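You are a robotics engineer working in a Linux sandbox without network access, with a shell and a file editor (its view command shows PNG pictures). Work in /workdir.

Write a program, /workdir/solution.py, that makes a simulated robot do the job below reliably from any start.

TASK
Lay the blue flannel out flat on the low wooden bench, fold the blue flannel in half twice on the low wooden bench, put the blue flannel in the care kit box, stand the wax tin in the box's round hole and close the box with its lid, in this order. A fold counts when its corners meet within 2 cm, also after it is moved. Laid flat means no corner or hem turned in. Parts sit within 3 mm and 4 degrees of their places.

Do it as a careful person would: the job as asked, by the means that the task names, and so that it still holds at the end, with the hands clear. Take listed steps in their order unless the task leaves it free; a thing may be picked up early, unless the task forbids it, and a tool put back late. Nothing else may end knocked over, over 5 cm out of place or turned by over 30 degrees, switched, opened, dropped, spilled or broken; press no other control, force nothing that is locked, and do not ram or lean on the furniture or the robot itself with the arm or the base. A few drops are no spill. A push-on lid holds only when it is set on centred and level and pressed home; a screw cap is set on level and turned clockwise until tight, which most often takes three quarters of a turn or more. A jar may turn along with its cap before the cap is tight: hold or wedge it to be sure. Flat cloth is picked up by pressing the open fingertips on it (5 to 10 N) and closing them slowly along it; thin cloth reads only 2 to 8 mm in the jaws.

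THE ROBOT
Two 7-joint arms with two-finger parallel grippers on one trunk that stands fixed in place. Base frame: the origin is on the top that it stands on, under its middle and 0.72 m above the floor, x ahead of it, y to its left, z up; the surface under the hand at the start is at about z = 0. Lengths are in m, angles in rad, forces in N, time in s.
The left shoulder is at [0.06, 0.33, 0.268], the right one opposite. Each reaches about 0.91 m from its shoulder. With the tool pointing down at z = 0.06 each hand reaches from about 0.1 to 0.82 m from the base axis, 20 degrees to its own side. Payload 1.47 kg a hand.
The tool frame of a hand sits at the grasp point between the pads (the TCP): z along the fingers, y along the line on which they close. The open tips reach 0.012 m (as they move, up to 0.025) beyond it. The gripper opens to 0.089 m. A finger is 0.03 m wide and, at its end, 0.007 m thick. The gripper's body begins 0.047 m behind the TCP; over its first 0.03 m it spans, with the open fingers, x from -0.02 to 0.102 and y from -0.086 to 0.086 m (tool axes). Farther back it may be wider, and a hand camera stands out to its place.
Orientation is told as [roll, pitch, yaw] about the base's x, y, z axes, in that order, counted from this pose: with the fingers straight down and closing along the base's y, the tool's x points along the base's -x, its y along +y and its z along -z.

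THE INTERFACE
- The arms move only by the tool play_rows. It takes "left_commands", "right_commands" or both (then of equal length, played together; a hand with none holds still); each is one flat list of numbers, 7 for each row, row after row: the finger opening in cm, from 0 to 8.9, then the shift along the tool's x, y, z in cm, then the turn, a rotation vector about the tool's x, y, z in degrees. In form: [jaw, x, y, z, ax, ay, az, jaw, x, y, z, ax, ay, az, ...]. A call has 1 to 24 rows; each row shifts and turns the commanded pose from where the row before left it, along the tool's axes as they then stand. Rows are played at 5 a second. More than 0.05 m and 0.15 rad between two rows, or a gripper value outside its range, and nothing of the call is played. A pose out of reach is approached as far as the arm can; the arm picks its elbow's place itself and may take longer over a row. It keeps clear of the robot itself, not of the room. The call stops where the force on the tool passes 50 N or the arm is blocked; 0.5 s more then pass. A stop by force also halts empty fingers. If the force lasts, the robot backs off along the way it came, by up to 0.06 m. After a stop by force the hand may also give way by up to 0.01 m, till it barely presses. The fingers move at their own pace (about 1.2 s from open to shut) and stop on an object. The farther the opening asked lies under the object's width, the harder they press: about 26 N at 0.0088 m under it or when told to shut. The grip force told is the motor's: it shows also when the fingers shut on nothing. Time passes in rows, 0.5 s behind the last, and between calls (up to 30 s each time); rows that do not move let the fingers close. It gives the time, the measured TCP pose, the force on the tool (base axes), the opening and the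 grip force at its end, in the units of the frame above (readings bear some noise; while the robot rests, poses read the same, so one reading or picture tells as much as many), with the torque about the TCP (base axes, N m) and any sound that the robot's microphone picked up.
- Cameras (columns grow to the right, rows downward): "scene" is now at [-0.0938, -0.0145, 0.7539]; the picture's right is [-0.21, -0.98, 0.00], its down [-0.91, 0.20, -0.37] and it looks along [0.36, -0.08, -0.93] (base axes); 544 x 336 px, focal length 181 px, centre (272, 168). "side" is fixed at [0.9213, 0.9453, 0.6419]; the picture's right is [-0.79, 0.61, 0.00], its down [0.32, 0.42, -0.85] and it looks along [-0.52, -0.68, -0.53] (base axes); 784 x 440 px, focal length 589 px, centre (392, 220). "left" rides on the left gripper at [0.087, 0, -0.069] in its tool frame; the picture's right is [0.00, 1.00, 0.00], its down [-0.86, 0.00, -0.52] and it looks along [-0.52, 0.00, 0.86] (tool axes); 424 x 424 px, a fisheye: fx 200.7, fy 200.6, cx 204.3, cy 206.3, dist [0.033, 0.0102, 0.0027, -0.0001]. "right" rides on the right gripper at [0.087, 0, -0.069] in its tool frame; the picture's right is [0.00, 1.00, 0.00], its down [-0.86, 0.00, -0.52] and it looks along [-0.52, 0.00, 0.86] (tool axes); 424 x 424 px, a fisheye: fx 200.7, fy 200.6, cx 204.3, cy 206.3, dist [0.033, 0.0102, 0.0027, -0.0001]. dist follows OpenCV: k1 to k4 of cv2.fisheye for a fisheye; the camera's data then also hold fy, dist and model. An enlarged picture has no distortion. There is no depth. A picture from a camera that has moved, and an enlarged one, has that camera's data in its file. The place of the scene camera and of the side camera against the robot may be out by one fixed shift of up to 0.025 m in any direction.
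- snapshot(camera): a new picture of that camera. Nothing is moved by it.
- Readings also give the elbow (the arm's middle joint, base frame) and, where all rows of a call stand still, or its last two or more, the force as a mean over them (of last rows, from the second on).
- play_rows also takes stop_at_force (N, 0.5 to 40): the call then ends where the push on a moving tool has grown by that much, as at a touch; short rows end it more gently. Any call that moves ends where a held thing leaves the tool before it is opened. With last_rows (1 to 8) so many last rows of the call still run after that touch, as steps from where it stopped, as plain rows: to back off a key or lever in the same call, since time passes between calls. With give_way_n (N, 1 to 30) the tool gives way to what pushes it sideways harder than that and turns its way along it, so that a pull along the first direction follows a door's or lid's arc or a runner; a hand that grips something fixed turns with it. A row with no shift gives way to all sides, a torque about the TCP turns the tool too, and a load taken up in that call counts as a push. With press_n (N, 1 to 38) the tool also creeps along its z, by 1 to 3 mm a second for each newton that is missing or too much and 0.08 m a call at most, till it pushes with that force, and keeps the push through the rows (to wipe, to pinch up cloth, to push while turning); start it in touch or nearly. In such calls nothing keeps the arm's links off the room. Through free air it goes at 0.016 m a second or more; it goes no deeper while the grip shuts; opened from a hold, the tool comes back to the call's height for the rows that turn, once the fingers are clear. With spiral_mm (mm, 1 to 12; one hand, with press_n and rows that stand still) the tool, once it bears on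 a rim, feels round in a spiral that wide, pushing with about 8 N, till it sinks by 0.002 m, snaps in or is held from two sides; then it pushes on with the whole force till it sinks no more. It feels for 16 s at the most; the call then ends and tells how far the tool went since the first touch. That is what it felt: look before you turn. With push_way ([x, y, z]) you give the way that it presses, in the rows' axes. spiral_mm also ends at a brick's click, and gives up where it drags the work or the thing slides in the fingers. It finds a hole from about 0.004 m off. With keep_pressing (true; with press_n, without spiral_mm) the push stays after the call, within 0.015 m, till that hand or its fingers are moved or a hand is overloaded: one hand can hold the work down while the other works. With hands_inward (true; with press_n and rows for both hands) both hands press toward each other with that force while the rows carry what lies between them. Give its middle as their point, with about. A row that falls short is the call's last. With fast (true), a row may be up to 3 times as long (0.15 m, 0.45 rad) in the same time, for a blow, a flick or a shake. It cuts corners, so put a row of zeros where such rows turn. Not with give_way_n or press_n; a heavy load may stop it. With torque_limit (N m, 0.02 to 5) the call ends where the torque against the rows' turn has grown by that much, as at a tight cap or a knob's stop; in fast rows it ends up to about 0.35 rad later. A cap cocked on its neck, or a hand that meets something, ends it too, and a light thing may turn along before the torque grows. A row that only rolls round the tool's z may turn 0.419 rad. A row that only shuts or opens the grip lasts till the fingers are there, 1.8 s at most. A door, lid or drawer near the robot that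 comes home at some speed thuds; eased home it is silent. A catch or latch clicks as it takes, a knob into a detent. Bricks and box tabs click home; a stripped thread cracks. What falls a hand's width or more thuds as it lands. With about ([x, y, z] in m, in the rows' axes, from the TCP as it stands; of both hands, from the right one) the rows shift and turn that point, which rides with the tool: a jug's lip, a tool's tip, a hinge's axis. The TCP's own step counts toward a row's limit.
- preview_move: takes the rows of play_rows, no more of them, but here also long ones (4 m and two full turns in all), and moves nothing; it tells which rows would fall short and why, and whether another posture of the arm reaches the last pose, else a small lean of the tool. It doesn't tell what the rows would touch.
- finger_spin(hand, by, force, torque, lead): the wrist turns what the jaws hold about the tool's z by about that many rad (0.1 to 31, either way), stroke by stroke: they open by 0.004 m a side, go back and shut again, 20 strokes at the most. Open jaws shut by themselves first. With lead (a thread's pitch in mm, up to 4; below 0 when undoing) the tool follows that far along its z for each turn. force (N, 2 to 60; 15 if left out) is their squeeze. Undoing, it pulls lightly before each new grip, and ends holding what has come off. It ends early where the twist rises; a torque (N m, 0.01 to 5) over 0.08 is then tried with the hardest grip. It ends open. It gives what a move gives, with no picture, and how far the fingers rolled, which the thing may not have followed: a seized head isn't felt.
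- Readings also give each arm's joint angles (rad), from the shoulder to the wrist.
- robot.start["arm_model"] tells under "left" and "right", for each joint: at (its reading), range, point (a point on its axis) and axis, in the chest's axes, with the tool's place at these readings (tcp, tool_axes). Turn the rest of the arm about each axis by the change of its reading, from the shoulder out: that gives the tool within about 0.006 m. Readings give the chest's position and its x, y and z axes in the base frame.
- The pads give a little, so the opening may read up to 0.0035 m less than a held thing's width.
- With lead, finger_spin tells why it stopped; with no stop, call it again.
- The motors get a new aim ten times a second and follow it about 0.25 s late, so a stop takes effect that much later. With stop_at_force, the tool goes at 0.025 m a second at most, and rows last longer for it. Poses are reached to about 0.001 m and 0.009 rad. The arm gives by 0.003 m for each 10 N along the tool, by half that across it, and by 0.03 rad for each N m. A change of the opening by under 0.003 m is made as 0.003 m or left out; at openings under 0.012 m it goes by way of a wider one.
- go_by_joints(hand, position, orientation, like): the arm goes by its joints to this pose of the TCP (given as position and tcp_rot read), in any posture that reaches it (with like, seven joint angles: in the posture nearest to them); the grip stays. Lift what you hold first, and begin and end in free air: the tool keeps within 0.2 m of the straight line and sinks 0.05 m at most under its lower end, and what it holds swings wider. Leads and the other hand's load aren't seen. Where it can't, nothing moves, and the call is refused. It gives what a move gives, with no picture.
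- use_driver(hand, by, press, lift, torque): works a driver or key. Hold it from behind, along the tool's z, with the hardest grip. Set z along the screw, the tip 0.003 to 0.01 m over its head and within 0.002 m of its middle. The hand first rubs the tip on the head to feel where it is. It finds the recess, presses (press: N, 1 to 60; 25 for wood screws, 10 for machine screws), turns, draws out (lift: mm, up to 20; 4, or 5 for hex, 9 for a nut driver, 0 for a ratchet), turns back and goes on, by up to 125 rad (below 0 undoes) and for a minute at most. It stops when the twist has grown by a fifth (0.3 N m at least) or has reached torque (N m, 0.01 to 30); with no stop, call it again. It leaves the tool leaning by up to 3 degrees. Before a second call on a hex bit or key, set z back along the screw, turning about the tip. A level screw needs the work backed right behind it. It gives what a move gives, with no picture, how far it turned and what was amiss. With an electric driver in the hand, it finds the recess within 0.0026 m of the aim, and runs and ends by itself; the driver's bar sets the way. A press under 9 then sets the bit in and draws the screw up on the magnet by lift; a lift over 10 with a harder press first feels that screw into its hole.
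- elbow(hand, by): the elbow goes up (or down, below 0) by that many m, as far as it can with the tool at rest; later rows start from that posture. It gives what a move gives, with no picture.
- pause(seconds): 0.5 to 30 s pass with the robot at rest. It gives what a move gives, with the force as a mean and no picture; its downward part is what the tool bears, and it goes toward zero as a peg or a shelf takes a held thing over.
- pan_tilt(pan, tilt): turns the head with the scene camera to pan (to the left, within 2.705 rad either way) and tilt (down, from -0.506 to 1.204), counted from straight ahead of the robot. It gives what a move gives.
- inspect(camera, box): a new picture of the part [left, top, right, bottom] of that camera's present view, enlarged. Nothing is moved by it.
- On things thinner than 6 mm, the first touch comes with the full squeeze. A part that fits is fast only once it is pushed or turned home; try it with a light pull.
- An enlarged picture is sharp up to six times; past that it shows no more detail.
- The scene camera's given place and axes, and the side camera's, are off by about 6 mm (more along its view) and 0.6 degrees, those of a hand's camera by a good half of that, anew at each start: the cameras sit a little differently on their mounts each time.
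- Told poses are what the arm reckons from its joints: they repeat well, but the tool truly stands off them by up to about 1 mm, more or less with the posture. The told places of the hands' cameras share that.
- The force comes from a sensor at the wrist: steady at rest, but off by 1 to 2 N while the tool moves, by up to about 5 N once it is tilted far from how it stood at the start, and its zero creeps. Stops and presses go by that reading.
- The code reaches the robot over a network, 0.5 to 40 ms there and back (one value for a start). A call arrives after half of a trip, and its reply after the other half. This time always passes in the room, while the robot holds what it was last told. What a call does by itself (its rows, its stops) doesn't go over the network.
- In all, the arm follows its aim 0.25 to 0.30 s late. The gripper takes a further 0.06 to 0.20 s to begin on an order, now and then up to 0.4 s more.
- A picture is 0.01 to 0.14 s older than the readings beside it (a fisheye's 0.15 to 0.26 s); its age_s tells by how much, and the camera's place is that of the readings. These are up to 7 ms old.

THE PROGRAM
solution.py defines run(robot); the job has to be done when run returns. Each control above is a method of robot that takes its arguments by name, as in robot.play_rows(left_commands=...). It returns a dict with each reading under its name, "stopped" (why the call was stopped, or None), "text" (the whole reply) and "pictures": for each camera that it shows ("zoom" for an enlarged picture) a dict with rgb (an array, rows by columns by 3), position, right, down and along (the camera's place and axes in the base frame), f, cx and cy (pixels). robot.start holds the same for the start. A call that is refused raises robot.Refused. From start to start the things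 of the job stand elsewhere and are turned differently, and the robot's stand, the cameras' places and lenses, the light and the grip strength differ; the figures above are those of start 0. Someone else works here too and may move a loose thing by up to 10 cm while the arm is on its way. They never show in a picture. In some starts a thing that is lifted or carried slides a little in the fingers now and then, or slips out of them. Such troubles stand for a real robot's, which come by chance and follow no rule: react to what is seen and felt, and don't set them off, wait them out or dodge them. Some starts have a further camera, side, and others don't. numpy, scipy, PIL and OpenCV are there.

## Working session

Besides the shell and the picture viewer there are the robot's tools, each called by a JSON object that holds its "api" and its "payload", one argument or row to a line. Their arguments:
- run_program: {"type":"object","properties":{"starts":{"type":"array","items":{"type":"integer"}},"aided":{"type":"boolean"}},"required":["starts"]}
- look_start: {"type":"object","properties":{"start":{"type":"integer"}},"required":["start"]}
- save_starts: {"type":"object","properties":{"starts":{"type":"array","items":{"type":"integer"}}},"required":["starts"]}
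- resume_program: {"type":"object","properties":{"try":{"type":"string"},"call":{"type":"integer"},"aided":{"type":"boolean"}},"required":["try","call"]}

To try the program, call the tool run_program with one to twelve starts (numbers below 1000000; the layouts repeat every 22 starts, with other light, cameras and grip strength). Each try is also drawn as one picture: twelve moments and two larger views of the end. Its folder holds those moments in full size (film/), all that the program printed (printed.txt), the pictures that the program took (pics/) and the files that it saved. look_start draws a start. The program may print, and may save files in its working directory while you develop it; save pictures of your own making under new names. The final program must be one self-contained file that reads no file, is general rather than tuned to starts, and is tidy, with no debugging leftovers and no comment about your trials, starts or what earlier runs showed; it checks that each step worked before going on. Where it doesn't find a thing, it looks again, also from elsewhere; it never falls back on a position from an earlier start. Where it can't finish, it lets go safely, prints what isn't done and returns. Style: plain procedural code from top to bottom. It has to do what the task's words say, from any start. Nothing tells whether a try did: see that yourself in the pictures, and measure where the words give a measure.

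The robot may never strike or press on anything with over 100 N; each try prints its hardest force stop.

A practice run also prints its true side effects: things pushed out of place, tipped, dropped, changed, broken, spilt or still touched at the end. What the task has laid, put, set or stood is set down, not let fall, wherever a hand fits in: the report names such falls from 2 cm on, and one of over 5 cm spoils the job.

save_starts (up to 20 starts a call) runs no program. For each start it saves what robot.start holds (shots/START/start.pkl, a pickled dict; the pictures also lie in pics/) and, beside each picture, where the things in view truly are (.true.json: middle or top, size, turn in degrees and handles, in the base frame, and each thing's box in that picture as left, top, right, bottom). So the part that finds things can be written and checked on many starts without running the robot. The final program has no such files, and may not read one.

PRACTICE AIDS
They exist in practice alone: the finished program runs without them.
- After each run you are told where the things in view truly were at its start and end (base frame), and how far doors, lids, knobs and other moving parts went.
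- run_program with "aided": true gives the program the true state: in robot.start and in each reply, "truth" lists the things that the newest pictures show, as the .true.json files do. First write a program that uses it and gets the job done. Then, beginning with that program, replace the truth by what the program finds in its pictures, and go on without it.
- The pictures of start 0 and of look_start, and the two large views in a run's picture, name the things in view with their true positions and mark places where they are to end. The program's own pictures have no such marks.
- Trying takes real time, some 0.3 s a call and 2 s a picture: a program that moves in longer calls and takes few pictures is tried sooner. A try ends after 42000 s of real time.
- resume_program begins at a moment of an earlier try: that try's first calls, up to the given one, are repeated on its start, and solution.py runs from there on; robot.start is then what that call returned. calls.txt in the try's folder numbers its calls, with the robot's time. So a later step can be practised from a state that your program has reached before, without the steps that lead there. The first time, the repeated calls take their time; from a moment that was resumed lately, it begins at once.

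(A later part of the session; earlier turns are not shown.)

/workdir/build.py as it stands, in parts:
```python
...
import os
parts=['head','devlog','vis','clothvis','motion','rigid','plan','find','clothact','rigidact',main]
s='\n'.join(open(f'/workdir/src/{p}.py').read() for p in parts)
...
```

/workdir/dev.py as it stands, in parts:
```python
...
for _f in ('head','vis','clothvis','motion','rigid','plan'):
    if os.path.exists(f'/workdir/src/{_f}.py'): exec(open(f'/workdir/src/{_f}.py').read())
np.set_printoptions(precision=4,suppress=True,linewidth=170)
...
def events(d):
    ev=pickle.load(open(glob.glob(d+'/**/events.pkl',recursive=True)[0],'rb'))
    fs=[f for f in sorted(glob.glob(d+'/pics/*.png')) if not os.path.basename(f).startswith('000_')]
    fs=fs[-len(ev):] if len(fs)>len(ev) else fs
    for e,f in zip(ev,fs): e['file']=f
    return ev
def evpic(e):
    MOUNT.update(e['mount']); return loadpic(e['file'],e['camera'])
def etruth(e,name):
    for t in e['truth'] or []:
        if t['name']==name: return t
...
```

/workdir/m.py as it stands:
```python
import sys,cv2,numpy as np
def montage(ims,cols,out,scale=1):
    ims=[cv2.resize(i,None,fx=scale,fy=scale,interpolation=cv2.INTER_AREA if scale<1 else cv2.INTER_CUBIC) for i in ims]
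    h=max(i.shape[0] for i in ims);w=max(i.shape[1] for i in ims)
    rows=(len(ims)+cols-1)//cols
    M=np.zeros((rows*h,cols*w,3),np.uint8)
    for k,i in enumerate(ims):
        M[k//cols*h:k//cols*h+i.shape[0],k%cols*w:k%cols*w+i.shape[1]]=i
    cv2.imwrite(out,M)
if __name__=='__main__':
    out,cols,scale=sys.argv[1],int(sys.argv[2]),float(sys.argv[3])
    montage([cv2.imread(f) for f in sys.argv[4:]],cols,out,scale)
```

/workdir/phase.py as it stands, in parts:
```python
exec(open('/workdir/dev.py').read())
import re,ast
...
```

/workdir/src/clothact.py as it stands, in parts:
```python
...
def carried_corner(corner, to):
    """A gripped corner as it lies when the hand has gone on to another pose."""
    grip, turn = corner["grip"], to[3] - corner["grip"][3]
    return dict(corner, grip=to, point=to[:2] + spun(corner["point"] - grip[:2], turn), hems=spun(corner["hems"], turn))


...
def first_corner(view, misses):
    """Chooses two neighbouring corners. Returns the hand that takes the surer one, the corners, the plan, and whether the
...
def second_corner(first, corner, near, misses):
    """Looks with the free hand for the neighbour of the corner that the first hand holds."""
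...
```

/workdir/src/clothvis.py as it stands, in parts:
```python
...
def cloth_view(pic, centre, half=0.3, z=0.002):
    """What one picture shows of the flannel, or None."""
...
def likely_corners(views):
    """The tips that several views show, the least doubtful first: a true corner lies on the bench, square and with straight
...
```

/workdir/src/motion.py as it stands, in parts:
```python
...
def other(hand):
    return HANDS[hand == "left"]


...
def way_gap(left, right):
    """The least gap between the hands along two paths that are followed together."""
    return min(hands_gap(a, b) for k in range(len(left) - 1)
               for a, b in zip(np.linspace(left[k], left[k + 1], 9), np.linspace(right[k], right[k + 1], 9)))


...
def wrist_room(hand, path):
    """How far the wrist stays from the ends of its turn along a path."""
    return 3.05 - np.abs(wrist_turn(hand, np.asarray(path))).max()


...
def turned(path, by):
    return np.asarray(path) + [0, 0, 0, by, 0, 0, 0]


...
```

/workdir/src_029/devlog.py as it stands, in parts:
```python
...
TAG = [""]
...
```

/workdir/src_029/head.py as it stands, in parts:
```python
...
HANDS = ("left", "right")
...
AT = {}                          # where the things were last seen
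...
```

View /tmp/a.png

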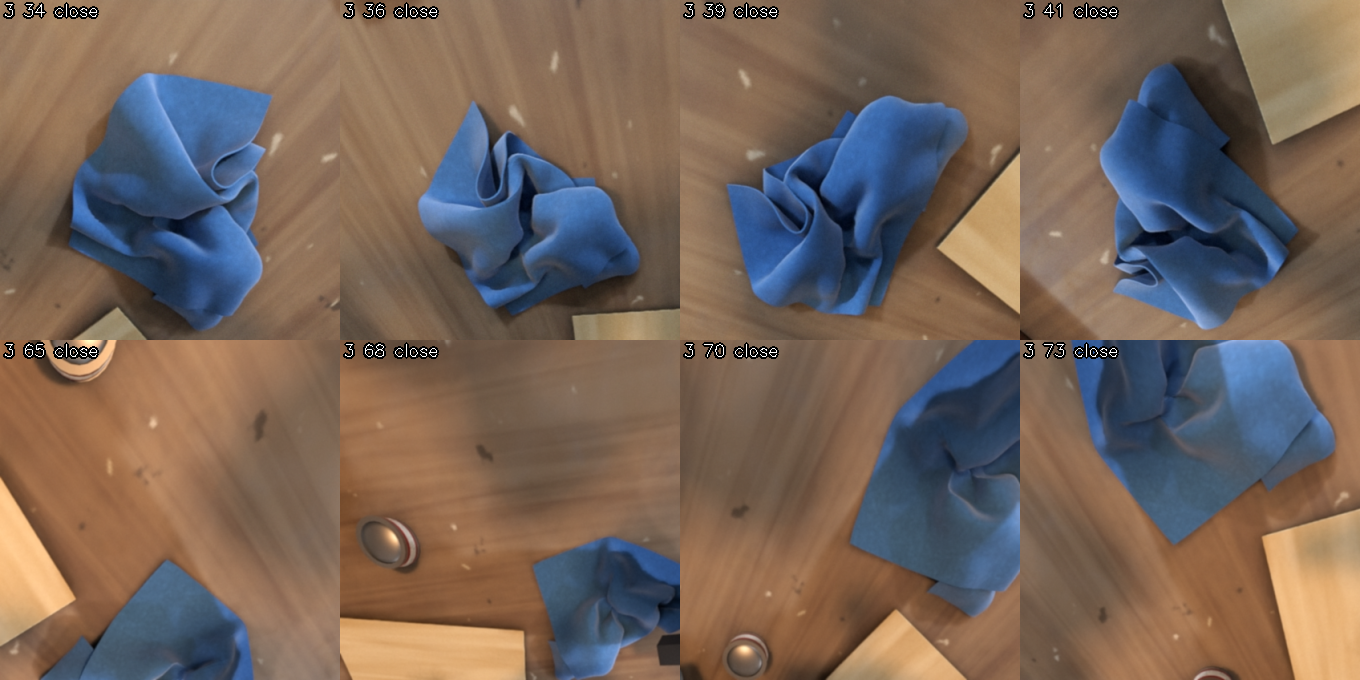

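```bash
cd /workdir && sed -n 14,39p runs/032_start3/log.txt | cut -c1-330; awk '$1>41 && $1<80' runs/032_start3/moves.txt | cut -c1-200 | tail -16; grep "check" runs/032_start3/log.txt | head -3 | cut -c1-200; cat mock.py | head -80
```

```text
[  41.4   137] work place [0.39 0.17] [0.7071 0.7071] room 0.016396886636915298 arms 0.04346334186982348
[  41.4   138] work place [0.39 0.17] [0.7071 0.7071] room 0.016396886636915298 arms 0.04346334186982348
[  41.4   138] work place [0.39 0.17] [0.7071 0.7071] room 0.016396886636915298 arms 0.04346334186982348
[  41.4   139] work place [0.39 0.17] [0.7071 0.7071] room 0.016396886636915298 arms 0.04346334186982348
[  58.9   263] bite left [ 0.445   0.1529  0.0013 -5.2902 -0.0023  0.0039  0.    ] F [-1.1, 0.8, 8.2] w 0.0019 5.8 q [0.417, 0.239, 0.01, 2.419, 0.002, 0.485, -1.721]
[  72.9   413] calibration 672 287 0.6203853740303911 [ 3.4989 -1.7079  2.7385  0.2683 -3.8379 -5.2421]
[  72.9   414] corners [('3', array([0.2916, 0.0765]), np.float64(-0.1)), ('0', array([0.3708, 0.0036]), np.float64(2.1)), ('x', array([ 0.4186, -0.0421]), np.float64(3.5))]
[  72.9   414] work place [0.39 0.17] [0.7071 0.7071] room 0.016396886636915298 arms 0.04346334186982348
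[  72.9   414] second 0.4244049463481495 {'point': array([0.2916, 0.0765]), 'hems': array([[ 0.798 , -0.6027],
       [ 0.5304,  0.8477]]), 'runs': array([60., 60.]), 'doubt': np.float64(-0.07678196954847394), 'side': 1, 'grip': array([ 0.3086,  0.0811,  0.007 ,  1.0117, -0.    ,  0.    ,  0.04  ])} False
[  72.9   414] work place [0.48 0.08] [0.7071 0.7071] room 0.01639688663691527 arms 0.05285155456303192
[  72.9   414] second 2.518296169793034 {'point': array([0.2916, 0.0765]), 'hems': array([[ 0.798 , -0.6027],
       [ 0.5304,  0.8477]]), 'runs': array([60., 60.]), 'doubt': np.float64(-0.07678196954847394), 'side': 0, 'grip': array([ 0.3092,  0.0782,  0.007 , -0.6468, -0.    ,  0.    ,  0.04  ])} False
[  72.9   415] work place [0.39 0.17] [0.7071 0.7071] room 0.016396886636915298 arms 0.04346334186982348
[  72.9   415] second 3.206972689907634 {'point': array([0.3708, 0.0036]), 'hems': array([[ 0.7665, -0.6422],
       [ 0.3484,  0.9374]]), 'runs': array([60., 16.]), 'doubt': np.float64(2.091937606279524), 'side': 1, 'grip': array([ 0.3866,  0.0116,  0.007 ,  1.2149, -0.    ,  0.    ,  0.04  ])} False
[  72.9   415] work place [0.48 0.08] [0.7071 0.7071] room 0.01639688663691527 arms 0.05285155456303192
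[  72.9   415] second 5.844535217802411 {'point': array([ 0.4186, -0.0421]), 'hems': array([[ 0.8088,  0.5881],
       [-0.6825,  0.7309]]), 'runs': array([22., 60.]), 'doubt': np.float64(3.5071050999901807), 'side': 0, 'grip': array([ 0.422 , -0.0248,  0.007 ,  0.6287, -0.    ,  0.    ,  0.04  ])} False
[  72.9   416] work place [0.39 0.17] [0.7071 0.7071] room 0.016396886636915298 arms 0.04346334186982348
[  72.9   416] second 6.026484159306547 {'point': array([ 0.4186, -0.0421]), 'hems': array([[ 0.8088,  0.5881],
       [-0.6825,  0.7309]]), 'runs': array([22., 60.]), 'doubt': np.float64(3.5071050999901807), 'side': 1, 'grip': array([ 0.422 , -0.0248,  0.007 ,  0.6287, -0.    ,  0.    ,  0.04  ])} True
[  93.0   664] bite right [ 0.4242 -0.0232  0.0041 -2.512   0.0072  0.0003  0.    ] F [-0.4, -1.0, 7.0] w 0.006 13.5 q [0.675, 0.356, 0.023, 2.225, -0.007, 0.559, 0.072]
[ 103.5   790] span 0.285 [-0.25 -0.04  0.14  0.04  0.04 -0.04 -0.07  0.14 -0.04]
[ 103.5   791] taut true [[0.43, -0.043, 0.25], [0.567, -0.03, 0.111], [0.642, 0.126, 0.287], [0.53, 0.015, 0.069]] 0.305 0.18
[ 119.6   903] shape share 0.378 [0.1971 0.2033 0.3052 0.3064] rect 0.203 0.305 gap 0.0917
45.6 go_by_joints l [ 0.444  0.153  0.1   -5.292] [ 0.52 -0.   -0.09  2.37 -0.    0.78 -1.72] 0.0888 0.0 r [ 0.333 -0.516  0.2   -1.25 ] [-0.49 -0.48 -0.09  2.5  -0.05  1.12 -2.44] 0.0888 0.1
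46.8 play_rows l [ 0.444  0.154  0.05  -5.283] [ 0.52  0.1  -0.09  2.42  0.01  0.62 -1.72] 0.0404 0.0 r [ 0.333 -0.516  0.2   -1.25 ] [-0.49 -0.48 -0.09  2.5  -0.05  1.12 -2.44] 0.0888 0.0
49.1 play_rows l [ 0.443  0.153  0.007 -5.288] [ 0.42  0.22  0.01  2.43  0.    0.5  -1.71] 0.0404 0.1 r [ 0.333 -0.516  0.2   -1.25 ] [-0.49 -0.48 -0.09  2.5  -0.05  1.12 -2.44] 0.0888 0.1
56.6 play_rows l [ 0.445  0.153  0.001 -5.29 ] [ 0.42  0.24  0.01  2.42  0.    0.48 -1.72] 0.0019 5.9 r [ 0.333 -0.516  0.2   -1.25 ] [-0.49 -0.48 -0.09  2.5  -0.05  1.12 -2.44] 0.0888 0.1
57.7 pause l [ 0.445  0.153  0.001 -5.29 ] [ 0.42  0.24  0.01  2.42  0.    0.48 -1.72] 0.0019 6.2 r [ 0.333 -0.516  0.2   -1.25 ] [-0.49 -0.48 -0.09  2.5  -0.05  1.12 -2.44] 0.0888 0.0
58.9 pause l [ 0.445  0.153  0.001 -5.29 ] [ 0.42  0.24  0.01  2.42  0.    0.48 -1.72] 0.0019 5.8 r [ 0.333 -0.516  0.2   -1.25 ] [-0.49 -0.48 -0.09  2.5  -0.05  1.12 -2.44] 0.0888 0.1
60.8 play_rows l [ 0.508  0.195  0.008 -5.29 ] [ 0.32  0.33 -0.02  2.25  0.01  0.56 -1.86] 0.0019 6.2 r [ 0.333 -0.516  0.2   -1.25 ] [-0.49 -0.48 -0.09  2.5  -0.05  1.12 -2.44] 0.0888 0.1
64.0 go_by_joints l [ 0.508  0.195  0.008 -5.29 ] [ 0.32  0.33 -0.02  2.26  0.01  0.56 -1.86] 0.0019 5.4 r [0.31  0.001 0.293 0.037] [ 0.99 -0.22 -0.06  2.01 -0.02  1.35 -2.24] 0.0888 0.0
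64.8 play_rows l [ 0.508  0.195  0.008 -5.29 ] [ 0.32  0.33 -0.02  2.26  0.01  0.56 -1.86] 0.0019 5.4 r [0.31  0.001 0.293 0.038] [ 0.99 -0.22 -0.06  2.01 -0.02  1.35 -2.24] 0.0888 0.0
66.7 go_by_joints l [ 0.508  0.195  0.008 -5.29 ] [ 0.32  0.33 -0.02  2.26  0.01  0.56 -1.86] 0.0019 5.2 r [ 0.366  0.059  0.253 -0.909] [ 0.92  0.06 -0.02  1.83  0.    1.25 -1.33] 0.0888 0.1
67.5 play_rows l [ 0.508  0.195  0.008 -5.29 ] [ 0.32  0.33 -0.02  2.26  0.01  0.56 -1.86] 0.0019 5.9 r [ 0.366  0.059  0.253 -0.907] [ 0.92  0.05 -0.02  1.83  0.    1.25 -1.33] 0.0888 0.1
69.8 go_by_joints l [ 0.508  0.195  0.008 -5.29 ] [ 0.32  0.33 -0.02  2.26  0.01  0.56 -1.86] 0.0019 5.8 r [ 0.216  0.022  0.253 -1.861] [ 1.14 -0.31  0.01  2.21  0.    1.24 -0.13] 0.0888 0.1
70.5 play_rows l [ 0.508  0.195  0.008 -5.29 ] [ 0.32  0.33 -0.02  2.26  0.01  0.56 -1.86] 0.0019 5.8 r [ 0.216  0.022  0.254 -1.861] [ 1.14 -0.31  0.01  2.21  0.    1.24 -0.13] 0.0888 0.1
72.1 go_by_joints l [ 0.508  0.195  0.008 -5.29 ] [ 0.32  0.33 -0.02  2.26  0.01  0.56 -1.86] 0.0019 5.5 r [ 0.303  0.001  0.294 -2.808] [ 0.92 -0.23  0.01  2.03  0.    1.35  0.6 ] 0.0888 0.1
72.9 play_rows l [ 0.508  0.195  0.008 -5.29 ] [ 0.32  0.33 -0.02  2.26  0.01  0.56 -1.86] 0.0019 6.1 r [ 0.303  0.001  0.294 -2.81 ] [ 0.92 -0.23  0.01  2.03  0.    1.35  0.6 ] 0.0888 0.1
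79.1 go_by_joints l [ 0.508  0.195  0.008 -5.29 ] [ 0.32  0.33 -0.02  2.26  0.01  0.56 -1.86] 0.0019 5.7 r [ 0.421 -0.025  0.1   -2.513] [0.69 0.15 0.01 2.18 0.   0.82 0.07] 0.0888 0.0
[  23.1    75] check box close share 1.00 err mm [0.4 1.8] deg 0.1 z 0.044 [0. 0.] true [0.686, 0.254, 0.022] 0
[  23.1    77] check lid close share 1.00 err mm [1.3 1.4] deg 0.2 z 0.01 [0. 0.] true [0.27, -0.169, 0.018] 0
[  23.1    78] check tin close share 1.00 err mm [0.2 1.2] deg -0.0 z 0.032 [0. 0.] true [0.145, -0.007, 0.016] 0
"""Kinematic stand-in for the robot with a crude renderer: lets all code paths run and checks row limits."""
import sys,pickle,numpy as np,glob,json,os,cv2
from scipy.spatial.transform import Rotation as Rot
R0=np.diag([-1.,1,-1])
rng=np.random.default_rng(0)
TEX=1+0.12*cv2.GaussianBlur(rng.normal(size=(1600,1600)),(0,0),2)*5
def H(a): return np.array([np.cos(a),np.sin(a)])
def rect(c,yaw,a,b): u,v=H(yaw)*a/2,H(yaw+np.pi/2)*b/2; return np.array([u+v,v-u,-u-v,u-v])+c[:2]
class Mock:
    class Refused(Exception): pass
    def __init__(s,i):
        s.start=pickle.load(open(f'/workdir/shots/{i}/start.pkl','rb')); th={}
        for f in glob.glob(f'/workdir/shots/{i}/pics/*.true.json'):
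            for t in json.load(open(f))['things']: th[t['name']]=t
        s.r={k:v for k,v in s.start.items() if k!='pictures'}
        s.box=np.r_[np.array(th['care kit box inside']['top'][:2])+[-.0248,.0248],np.pi/4,0]
        s.lid=np.r_[th['maple box lid']['centre'][:2],np.radians(th['maple box lid']['yaw']),0]; s.tin=np.r_[th['red wax tin']['centre'][:2],0,0]
        oc=np.array(th['blue flannel']['own_corners'])[:,:2]; d=oc[2]-oc[3]; n=np.array([d[1],-d[0]])/np.linalg.norm(d)*0.13
        s.cloth=np.array([oc[3]+n,oc[2]+n,oc[2],oc[3]]); s.own=None; s.held=None; s.cam=s.start['pictures']['left']; s.tell(); s.start['truth']=s.r['truth']; s.start['pictures']={}
    def tell(s):
        oc=np.c_[s.cloth if s.own is None else s.own,[0]*4]
        s.r['truth']=[dict(name='blue flannel',own_corners=oc.tolist(),centre=[*s.cloth.mean(0),0],top_z=.01,lies_open=.99)]+[dict(name=n,centre=[*p[:2],p[3]],yaw=np.degrees(p[2]),tilt=0) for n,p in(('care kit box',s.box),('maple box lid',s.lid),('red wax tin',s.tin))]
    def pose(s,h): return np.array(s.r[h+'_position']),Rot.from_euler('xyz',s.r[h+'_tcp_rot']).as_matrix()@R0
    def play_rows(s,fast=False,**k):
        s.r['stopped']=None
        for h in('left','right'):
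            if h+'_commands' not in k: continue
            rows=np.array(k[h+'_commands']).reshape(-1,7); assert len(rows)<=24
            p,R=s.pose(h); q=list(s.r[h+'_joint angles']); sh=np.array([.06,.33 if h=='left' else -.33]); q[2]=0
            for r in rows:
                m=3 if fast else 1
                assert np.linalg.norm(r[1:4])<=5*m and np.radians(np.linalg.norm(r[4:]))<=.15*m and 0<=r[0]<=8.9,r
                a0=np.arctan2(*(p[:2]-sh)[::-1]); dp=R@r[1:4]/100; p=p+dp;R=R@Rot.from_rotvec(r[4:],degrees=True).as_matrix()
                q[6]+=(-np.radians(r[6])-(np.arctan2(*(p[:2]-sh)[::-1])-a0))*(1 if h=='left' else -1)
                w=p-0.0*R[:,2]-0.3*R[:,2]; d=np.linalg.norm([np.linalg.norm(w[:2]-sh)-0.076,w[2]-0.321])
                if d>0.655 or abs(q[6])>3.05: print('  !! out of range',h,p.round(3),round(d,3),round(q[6],2))
                if h=='left':
                    if s.held is not None: s.held+=[dp[0],dp[1],-np.radians(r[6]),dp[2]]
                    if r[0]>0.1: s.held=None
                    elif s.held is None:
                        for t in(s.tin,s.lid):
                            if np.linalg.norm(t[:2]-p[:2])<.01 and p[2]<t[3]+.05: s.held=t
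            if k.get('stop_at_force') in (3,4) and h=='left':
                dz=(0.053 if s.held is s.lid else 0.018 if s.held is s.tin else 0.048 if s.lid[3]>0.02 else 0.037)+0.025-p[2]; p=p+[0,0,dz]
                if s.held is not None: s.held[3]+=dz
            s.r[h+'_position']=list(p);s.r[h+'_tcp_rot']=list(Rot.from_matrix(R@R0).as_euler('xyz'));s.r[h+'_joint angles']=q
            s.r[h+'_grip_width']=max(rows[-1,0]/100,.004) if s.held is None or h=='right' else (.051 if s.held is s.tin else .02);s.r[h+'_grasp_force']=25
        s.r['clock']+=len(rows)*.2+.5
        return dict(s.r,pictures={})
    def go_by_joints(s,hand,position,orientation,like):
        p0,R0_=s.pose(hand); s.r['stopped']=None; s.r[hand+'_joint angles']=list(like); s.r[hand+'_position']=list(position); s.r[hand+'_tcp_rot']=list(orientation); s.r['clock']+=1.5
        p,R=s.pose(hand); sh=np.array([.06,.33 if hand=='left' else -.33]); w=p-0.3*R[:,2]; d=np.linalg.norm([np.linalg.norm(w[:2]-sh)-0.076,w[2]-0.321])
        if d>0.655 or abs(like[6])>3.05: print('  !! joints out of range',hand,p.round(3),round(d,3),round(like[6],2))
        if hand=='left' and s.held is not None: s.held+=[*(p-p0)[:2],np.arctan2(R[1,0],R[0,0])-np.arctan2(R0_[1,0],R0_[0,0]),(p-p0)[2]]
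        return dict(s.r,pictures={})
    def pause(s,seconds): return dict(s.r,pictures={})
    def camera(s,h):
        p,R=s.pose(h); al=np.array([-.52,0,.854]); return dict(s.cam,position=p+R@[.087,0,-.069],right=R[:,1],along=R@al,down=R@np.cross(al,[0,1,0]))
    def render(s,c):
        eye,d=s.g['rays'](c,np.stack(np.meshgrid(np.arange(424.),np.arange(424.)),-1),np.zeros(6)); d[...,2]=np.minimum(d[...,2],-1e-3)
        at=lambda z:(eye+d*((z-eye[2])/d[...,2:]))[...,:2]
        def loc(p,z): q=at(z+p[3])-p[:2]; return q@H(p[2]),q@H(p[2]+np.pi/2)
        ij=((at(0)+.5)*1000).astype(int)%1600; im=TEX[ij[...,0],ij[...,1]][...,None]*np.array([160,120,90.])
        u,v=loc(s.box,.005); ins=(abs(u)<.106)&(abs(v)<.141); im[ins]=(65,80,65); im[ins&(v>.065)]=(130,75,55)
        u,v=loc(s.box,.015); im[(abs(u)<.106)&(abs(v-.103)<.038)&(np.hypot(u,v-.1)>.027)]=(225,185,115)
        q=at(.002); e=np.roll(s.cloth,-1,0)-s.cloth; cr=np.array([e[k,0]*(q[...,1]-s.cloth[k,1])-e[k,1]*(q[...,0]-s.cloth[k,0]) for k in range(4)])
        im[(cr>0).all(0)|(cr<0).all(0)]=(70,120,190)
        for z in np.linspace(0.005,.044,12):
            u,v=loc(s.box,z); o=np.maximum(abs(u)-.106,abs(v)-.141); im[(o<0)&(o>-.006)]=(130,75,55)
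        u,v=loc(s.tin,.032); im[np.hypot(u,v)<.026]=(150,140,135); im[np.hypot(u,v)<.0205]=(110,100,97)
        u,v=loc(s.lid,.01); im[(abs(u)<.106)&(abs(v)<.141)]=(225,185,115)
        u,v=loc(s.lid,.025); im[np.hypot(u,v)<.01]=(170,120,20)
        s.tell(); return dict(c,rgb=np.clip(cv2.GaussianBlur(im,(0,0),.7),0,255).astype(np.uint8))
    def snapshot(s,camera): p=s.render(s.camera(camera)); return dict(s.r,pictures={camera:p})
    def inspect(s,camera,box):
        assert min(box)>=0 and max(box)<=424,box
        c=s.camera(camera); _,d=s.g['rays'](c,np.array([[(box[0]+box[2])/2,(box[1]+box[3])/2]]),np.zeros(6)); al=d[0]; ri=np.cross(c['down'],al); ri/=np.linalg.norm(ri)
        p=s.render(dict(position=c['position'],along=al,right=ri,down=np.cross(al,ri),f=212/np.tan((box[2]-box[0])/400),cx=212,cy=212)); return dict(s.r,pictures={'zoom':p})
def hook(g,m):
    def after(name,f):
```

```bash
cd /workdir && cat > second.py <<'EOF'
"""second.py run_start t_first0 t_first1 t_second0 t_second1: replays the choice of corners offline"""
exec(open('/workdir/dev.py').read())
for _f in ('find','clothact'): exec(open(f'/workdir/src/{_f}.py').read())
import re
STAT=[];V={'inset':0.012}; TAG=['']
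def note_pair(*a): pass
d='runs/'+sys.argv[1].replace('_','_start'); a,b,c,e_=map(float,sys.argv[2:6]); ev=events(d)
for m in re.finditer(r'check (\w+) .* true \[([^\]]*)\]',open(d+'/log.txt').read()):
    p=np.array(m[2].split(','),float); AT.setdefault(m[1],np.r_[p[:2],np.pi/4,0,0,0])
def views(t0,t1,tag): return [v for v in (cloth_view(evpic(e),np.array(etruth(e,'blue flannel')['centre'][:2]),0.32) for e in ev if t0<=e['clock']<=t1 and e['tag']==tag and etruth(e,'blue flannel')) if v]
POSE={}
def measured(h): return POSE[h]
def holds(h): return POSE[h][6]==0
def corners_around(hand,o,w=[(a,b),(c,e_)]):
    t0,t1=w.pop(0); POSE.update([e for e in ev if t0<=e['clock']<=t1][-1]['pose'])
    return likely_corners(views(t0,t1,'close')),max(views(t0,t1,'survey'),key=lambda v:v['area']*(1+v['whole']))['outline']
_bt=best_turns
def best_turns(paths):
    r=_bt(paths)
    if r is None:
        ch={h:[c for c in (turned(paths[h],k*np.pi) for k in ([0] if holds(h) else range(-5,6))) if wrist_room(h,c)>-0.5] for h in HANDS}
        for l,r_ in product(ch['left'],ch['right']): print('   yaws',np.degrees(l[[0,-1],3]).round(),np.degrees(r_[[0,-1],3]).round(),'wrist %.2f %.2f'%(wrist_room('left',l),wrist_room('right',r_)),'gaps',np.array([way_gap(l[k:k+2],r_[k:k+2]) for k in range(len(l)-1)]).round(3))
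    return r
def log(*a):
    if a[0] in('second','pair'): print(a[0],a[1],a[-1])
first,corners,plan,again=first_corner({'outline':None},0); print(first,corners[first],plan['paths'][first][:2])
corner=dict(corners[first],grip=plan['paths'][first][0]); POSE.update([e for e in ev if c<=e['clock']<=e_][-1]['pose'])
print(second_corner(first,carried_corner(corner,measured(first)),corners[other(first)]['point'],0)[0])
EOF
python3 second.py 032_3 30 42 62 73 2>&1 | cut -c1-200
```

```text
   yaws [-302. -242.] [-111. -135.] wrist 1.36 2.51 gaps [ 0.271 -0.028 -0.008 -0.008  0.052]
   yaws [-302. -242.] [69. 45.] wrist 1.36 -0.32 gaps [ 0.271  0.008 -0.008 -0.008  0.108]
   yaws [-122.  -62.] [-111. -135.] wrist 0.55 2.51 gaps [ 0.271 -0.028  0.009  0.009  0.052]
   yaws [-122.  -62.] [69. 45.] wrist 0.55 -0.32 gaps [0.271 0.022 0.018 0.018 0.108]
   yaws [-302. -242.] [-111. -135.] wrist 1.32 2.51 gaps [ 0.272 -0.023  0.008  0.008  0.052]
   yaws [-302. -242.] [69. 45.] wrist 1.32 -0.32 gaps [0.272 0.024 0.008 0.008 0.108]
   yaws [-122.  -62.] [-111. -135.] wrist 0.55 2.51 gaps [ 0.272 -0.023  0.025  0.023  0.052]
   yaws [-122.  -62.] [69. 45.] wrist 0.55 -0.32 gaps [0.272 0.037 0.031 0.031 0.108]
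   yaws [-302. -242.] [-111. -135.] wrist 1.27 2.51 gaps [ 0.273 -0.008  0.037  0.037  0.052]
   yaws [-302. -242.] [69. 45.] wrist 1.27 -0.32 gaps [0.273 0.053 0.037 0.037 0.108]
   yaws [-122.  -62.] [-111. -135.] wrist 0.55 2.51 gaps [ 0.273 -0.008  0.052  0.043  0.052]
   yaws [-122.  -62.] [69. 45.] wrist 0.55 -0.32 gaps [0.273 0.053 0.055 0.055 0.108]
left {'point': array([0.4606, 0.1577]), 'hems': array([[-0.9664,  0.2572],
       [-0.5268, -0.85  ]]), 'runs': array([60., 30.]), 'doubt': np.float64(2.4272674643688106), 'side': 0, 'grip': array([ 0.4436,  0.1529,  0.007 , -2.1256, -0.    ,  0.    ,  0.04  ])} [[ 0.4436  0
 [ 0.51    0.1937  0.012  -5.2672  0.      0.      0.    ]]
   yaws [-303. -242.] [-122. -135.] wrist 1.20 2.51 gaps [ 0.274 -0.001  0.05   0.049  0.052]
   yaws [-303. -242.] [58. 45.] wrist 1.20 -0.32 gaps [0.274 0.057 0.057 0.057 0.108]
second 1.84789753832078 False
   yaws [-303. -242.] [-112. -135.] wrist 1.20 2.51 gaps [ 0.331 -0.011 -0.024 -0.024  0.052]
   yaws [-303. -242.] [68. 45.] wrist 1.20 -0.47 gaps [0.331 0.045 0.029 0.029 0.108]
second 3.642328414031969 False
   yaws [-303. -315.] [-218. -135.] wrist 0.76 1.37 gaps [ 0.276  0.051  0.056 -0.009 -0.008]
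   yaws [-303. -315.] [-38.  45.] wrist 0.76 -0.39 gaps [0.276 0.051 0.058 0.05  0.053]
second 3.962363680889267 False
second 7.12074516952461 True
{'left': {'point': array([0.5251, 0.1992]), 'hems': array([[-0.9602,  0.2793],
       [-0.5462, -0.8377]]), 'runs': array([60., 30.]), 'doubt': np.float64(2.4272674643688106), 'side': 1, 'grip': array([ 0.508 ,  0.1949,  0.0082, -5.2902,  0.0034, -0.0022,  0.    ])}, 'right': {'
       [ 0.377 ,  0.9262]]), 'runs': array([60., 16.]), 'doubt': np.float64(2.554634087670266), 'side': 0, 'grip': array([ 0.3861,  0.0107,  0.007 ,  1.1843, -0.    ,  0.    ,  0.04  ])}}
```

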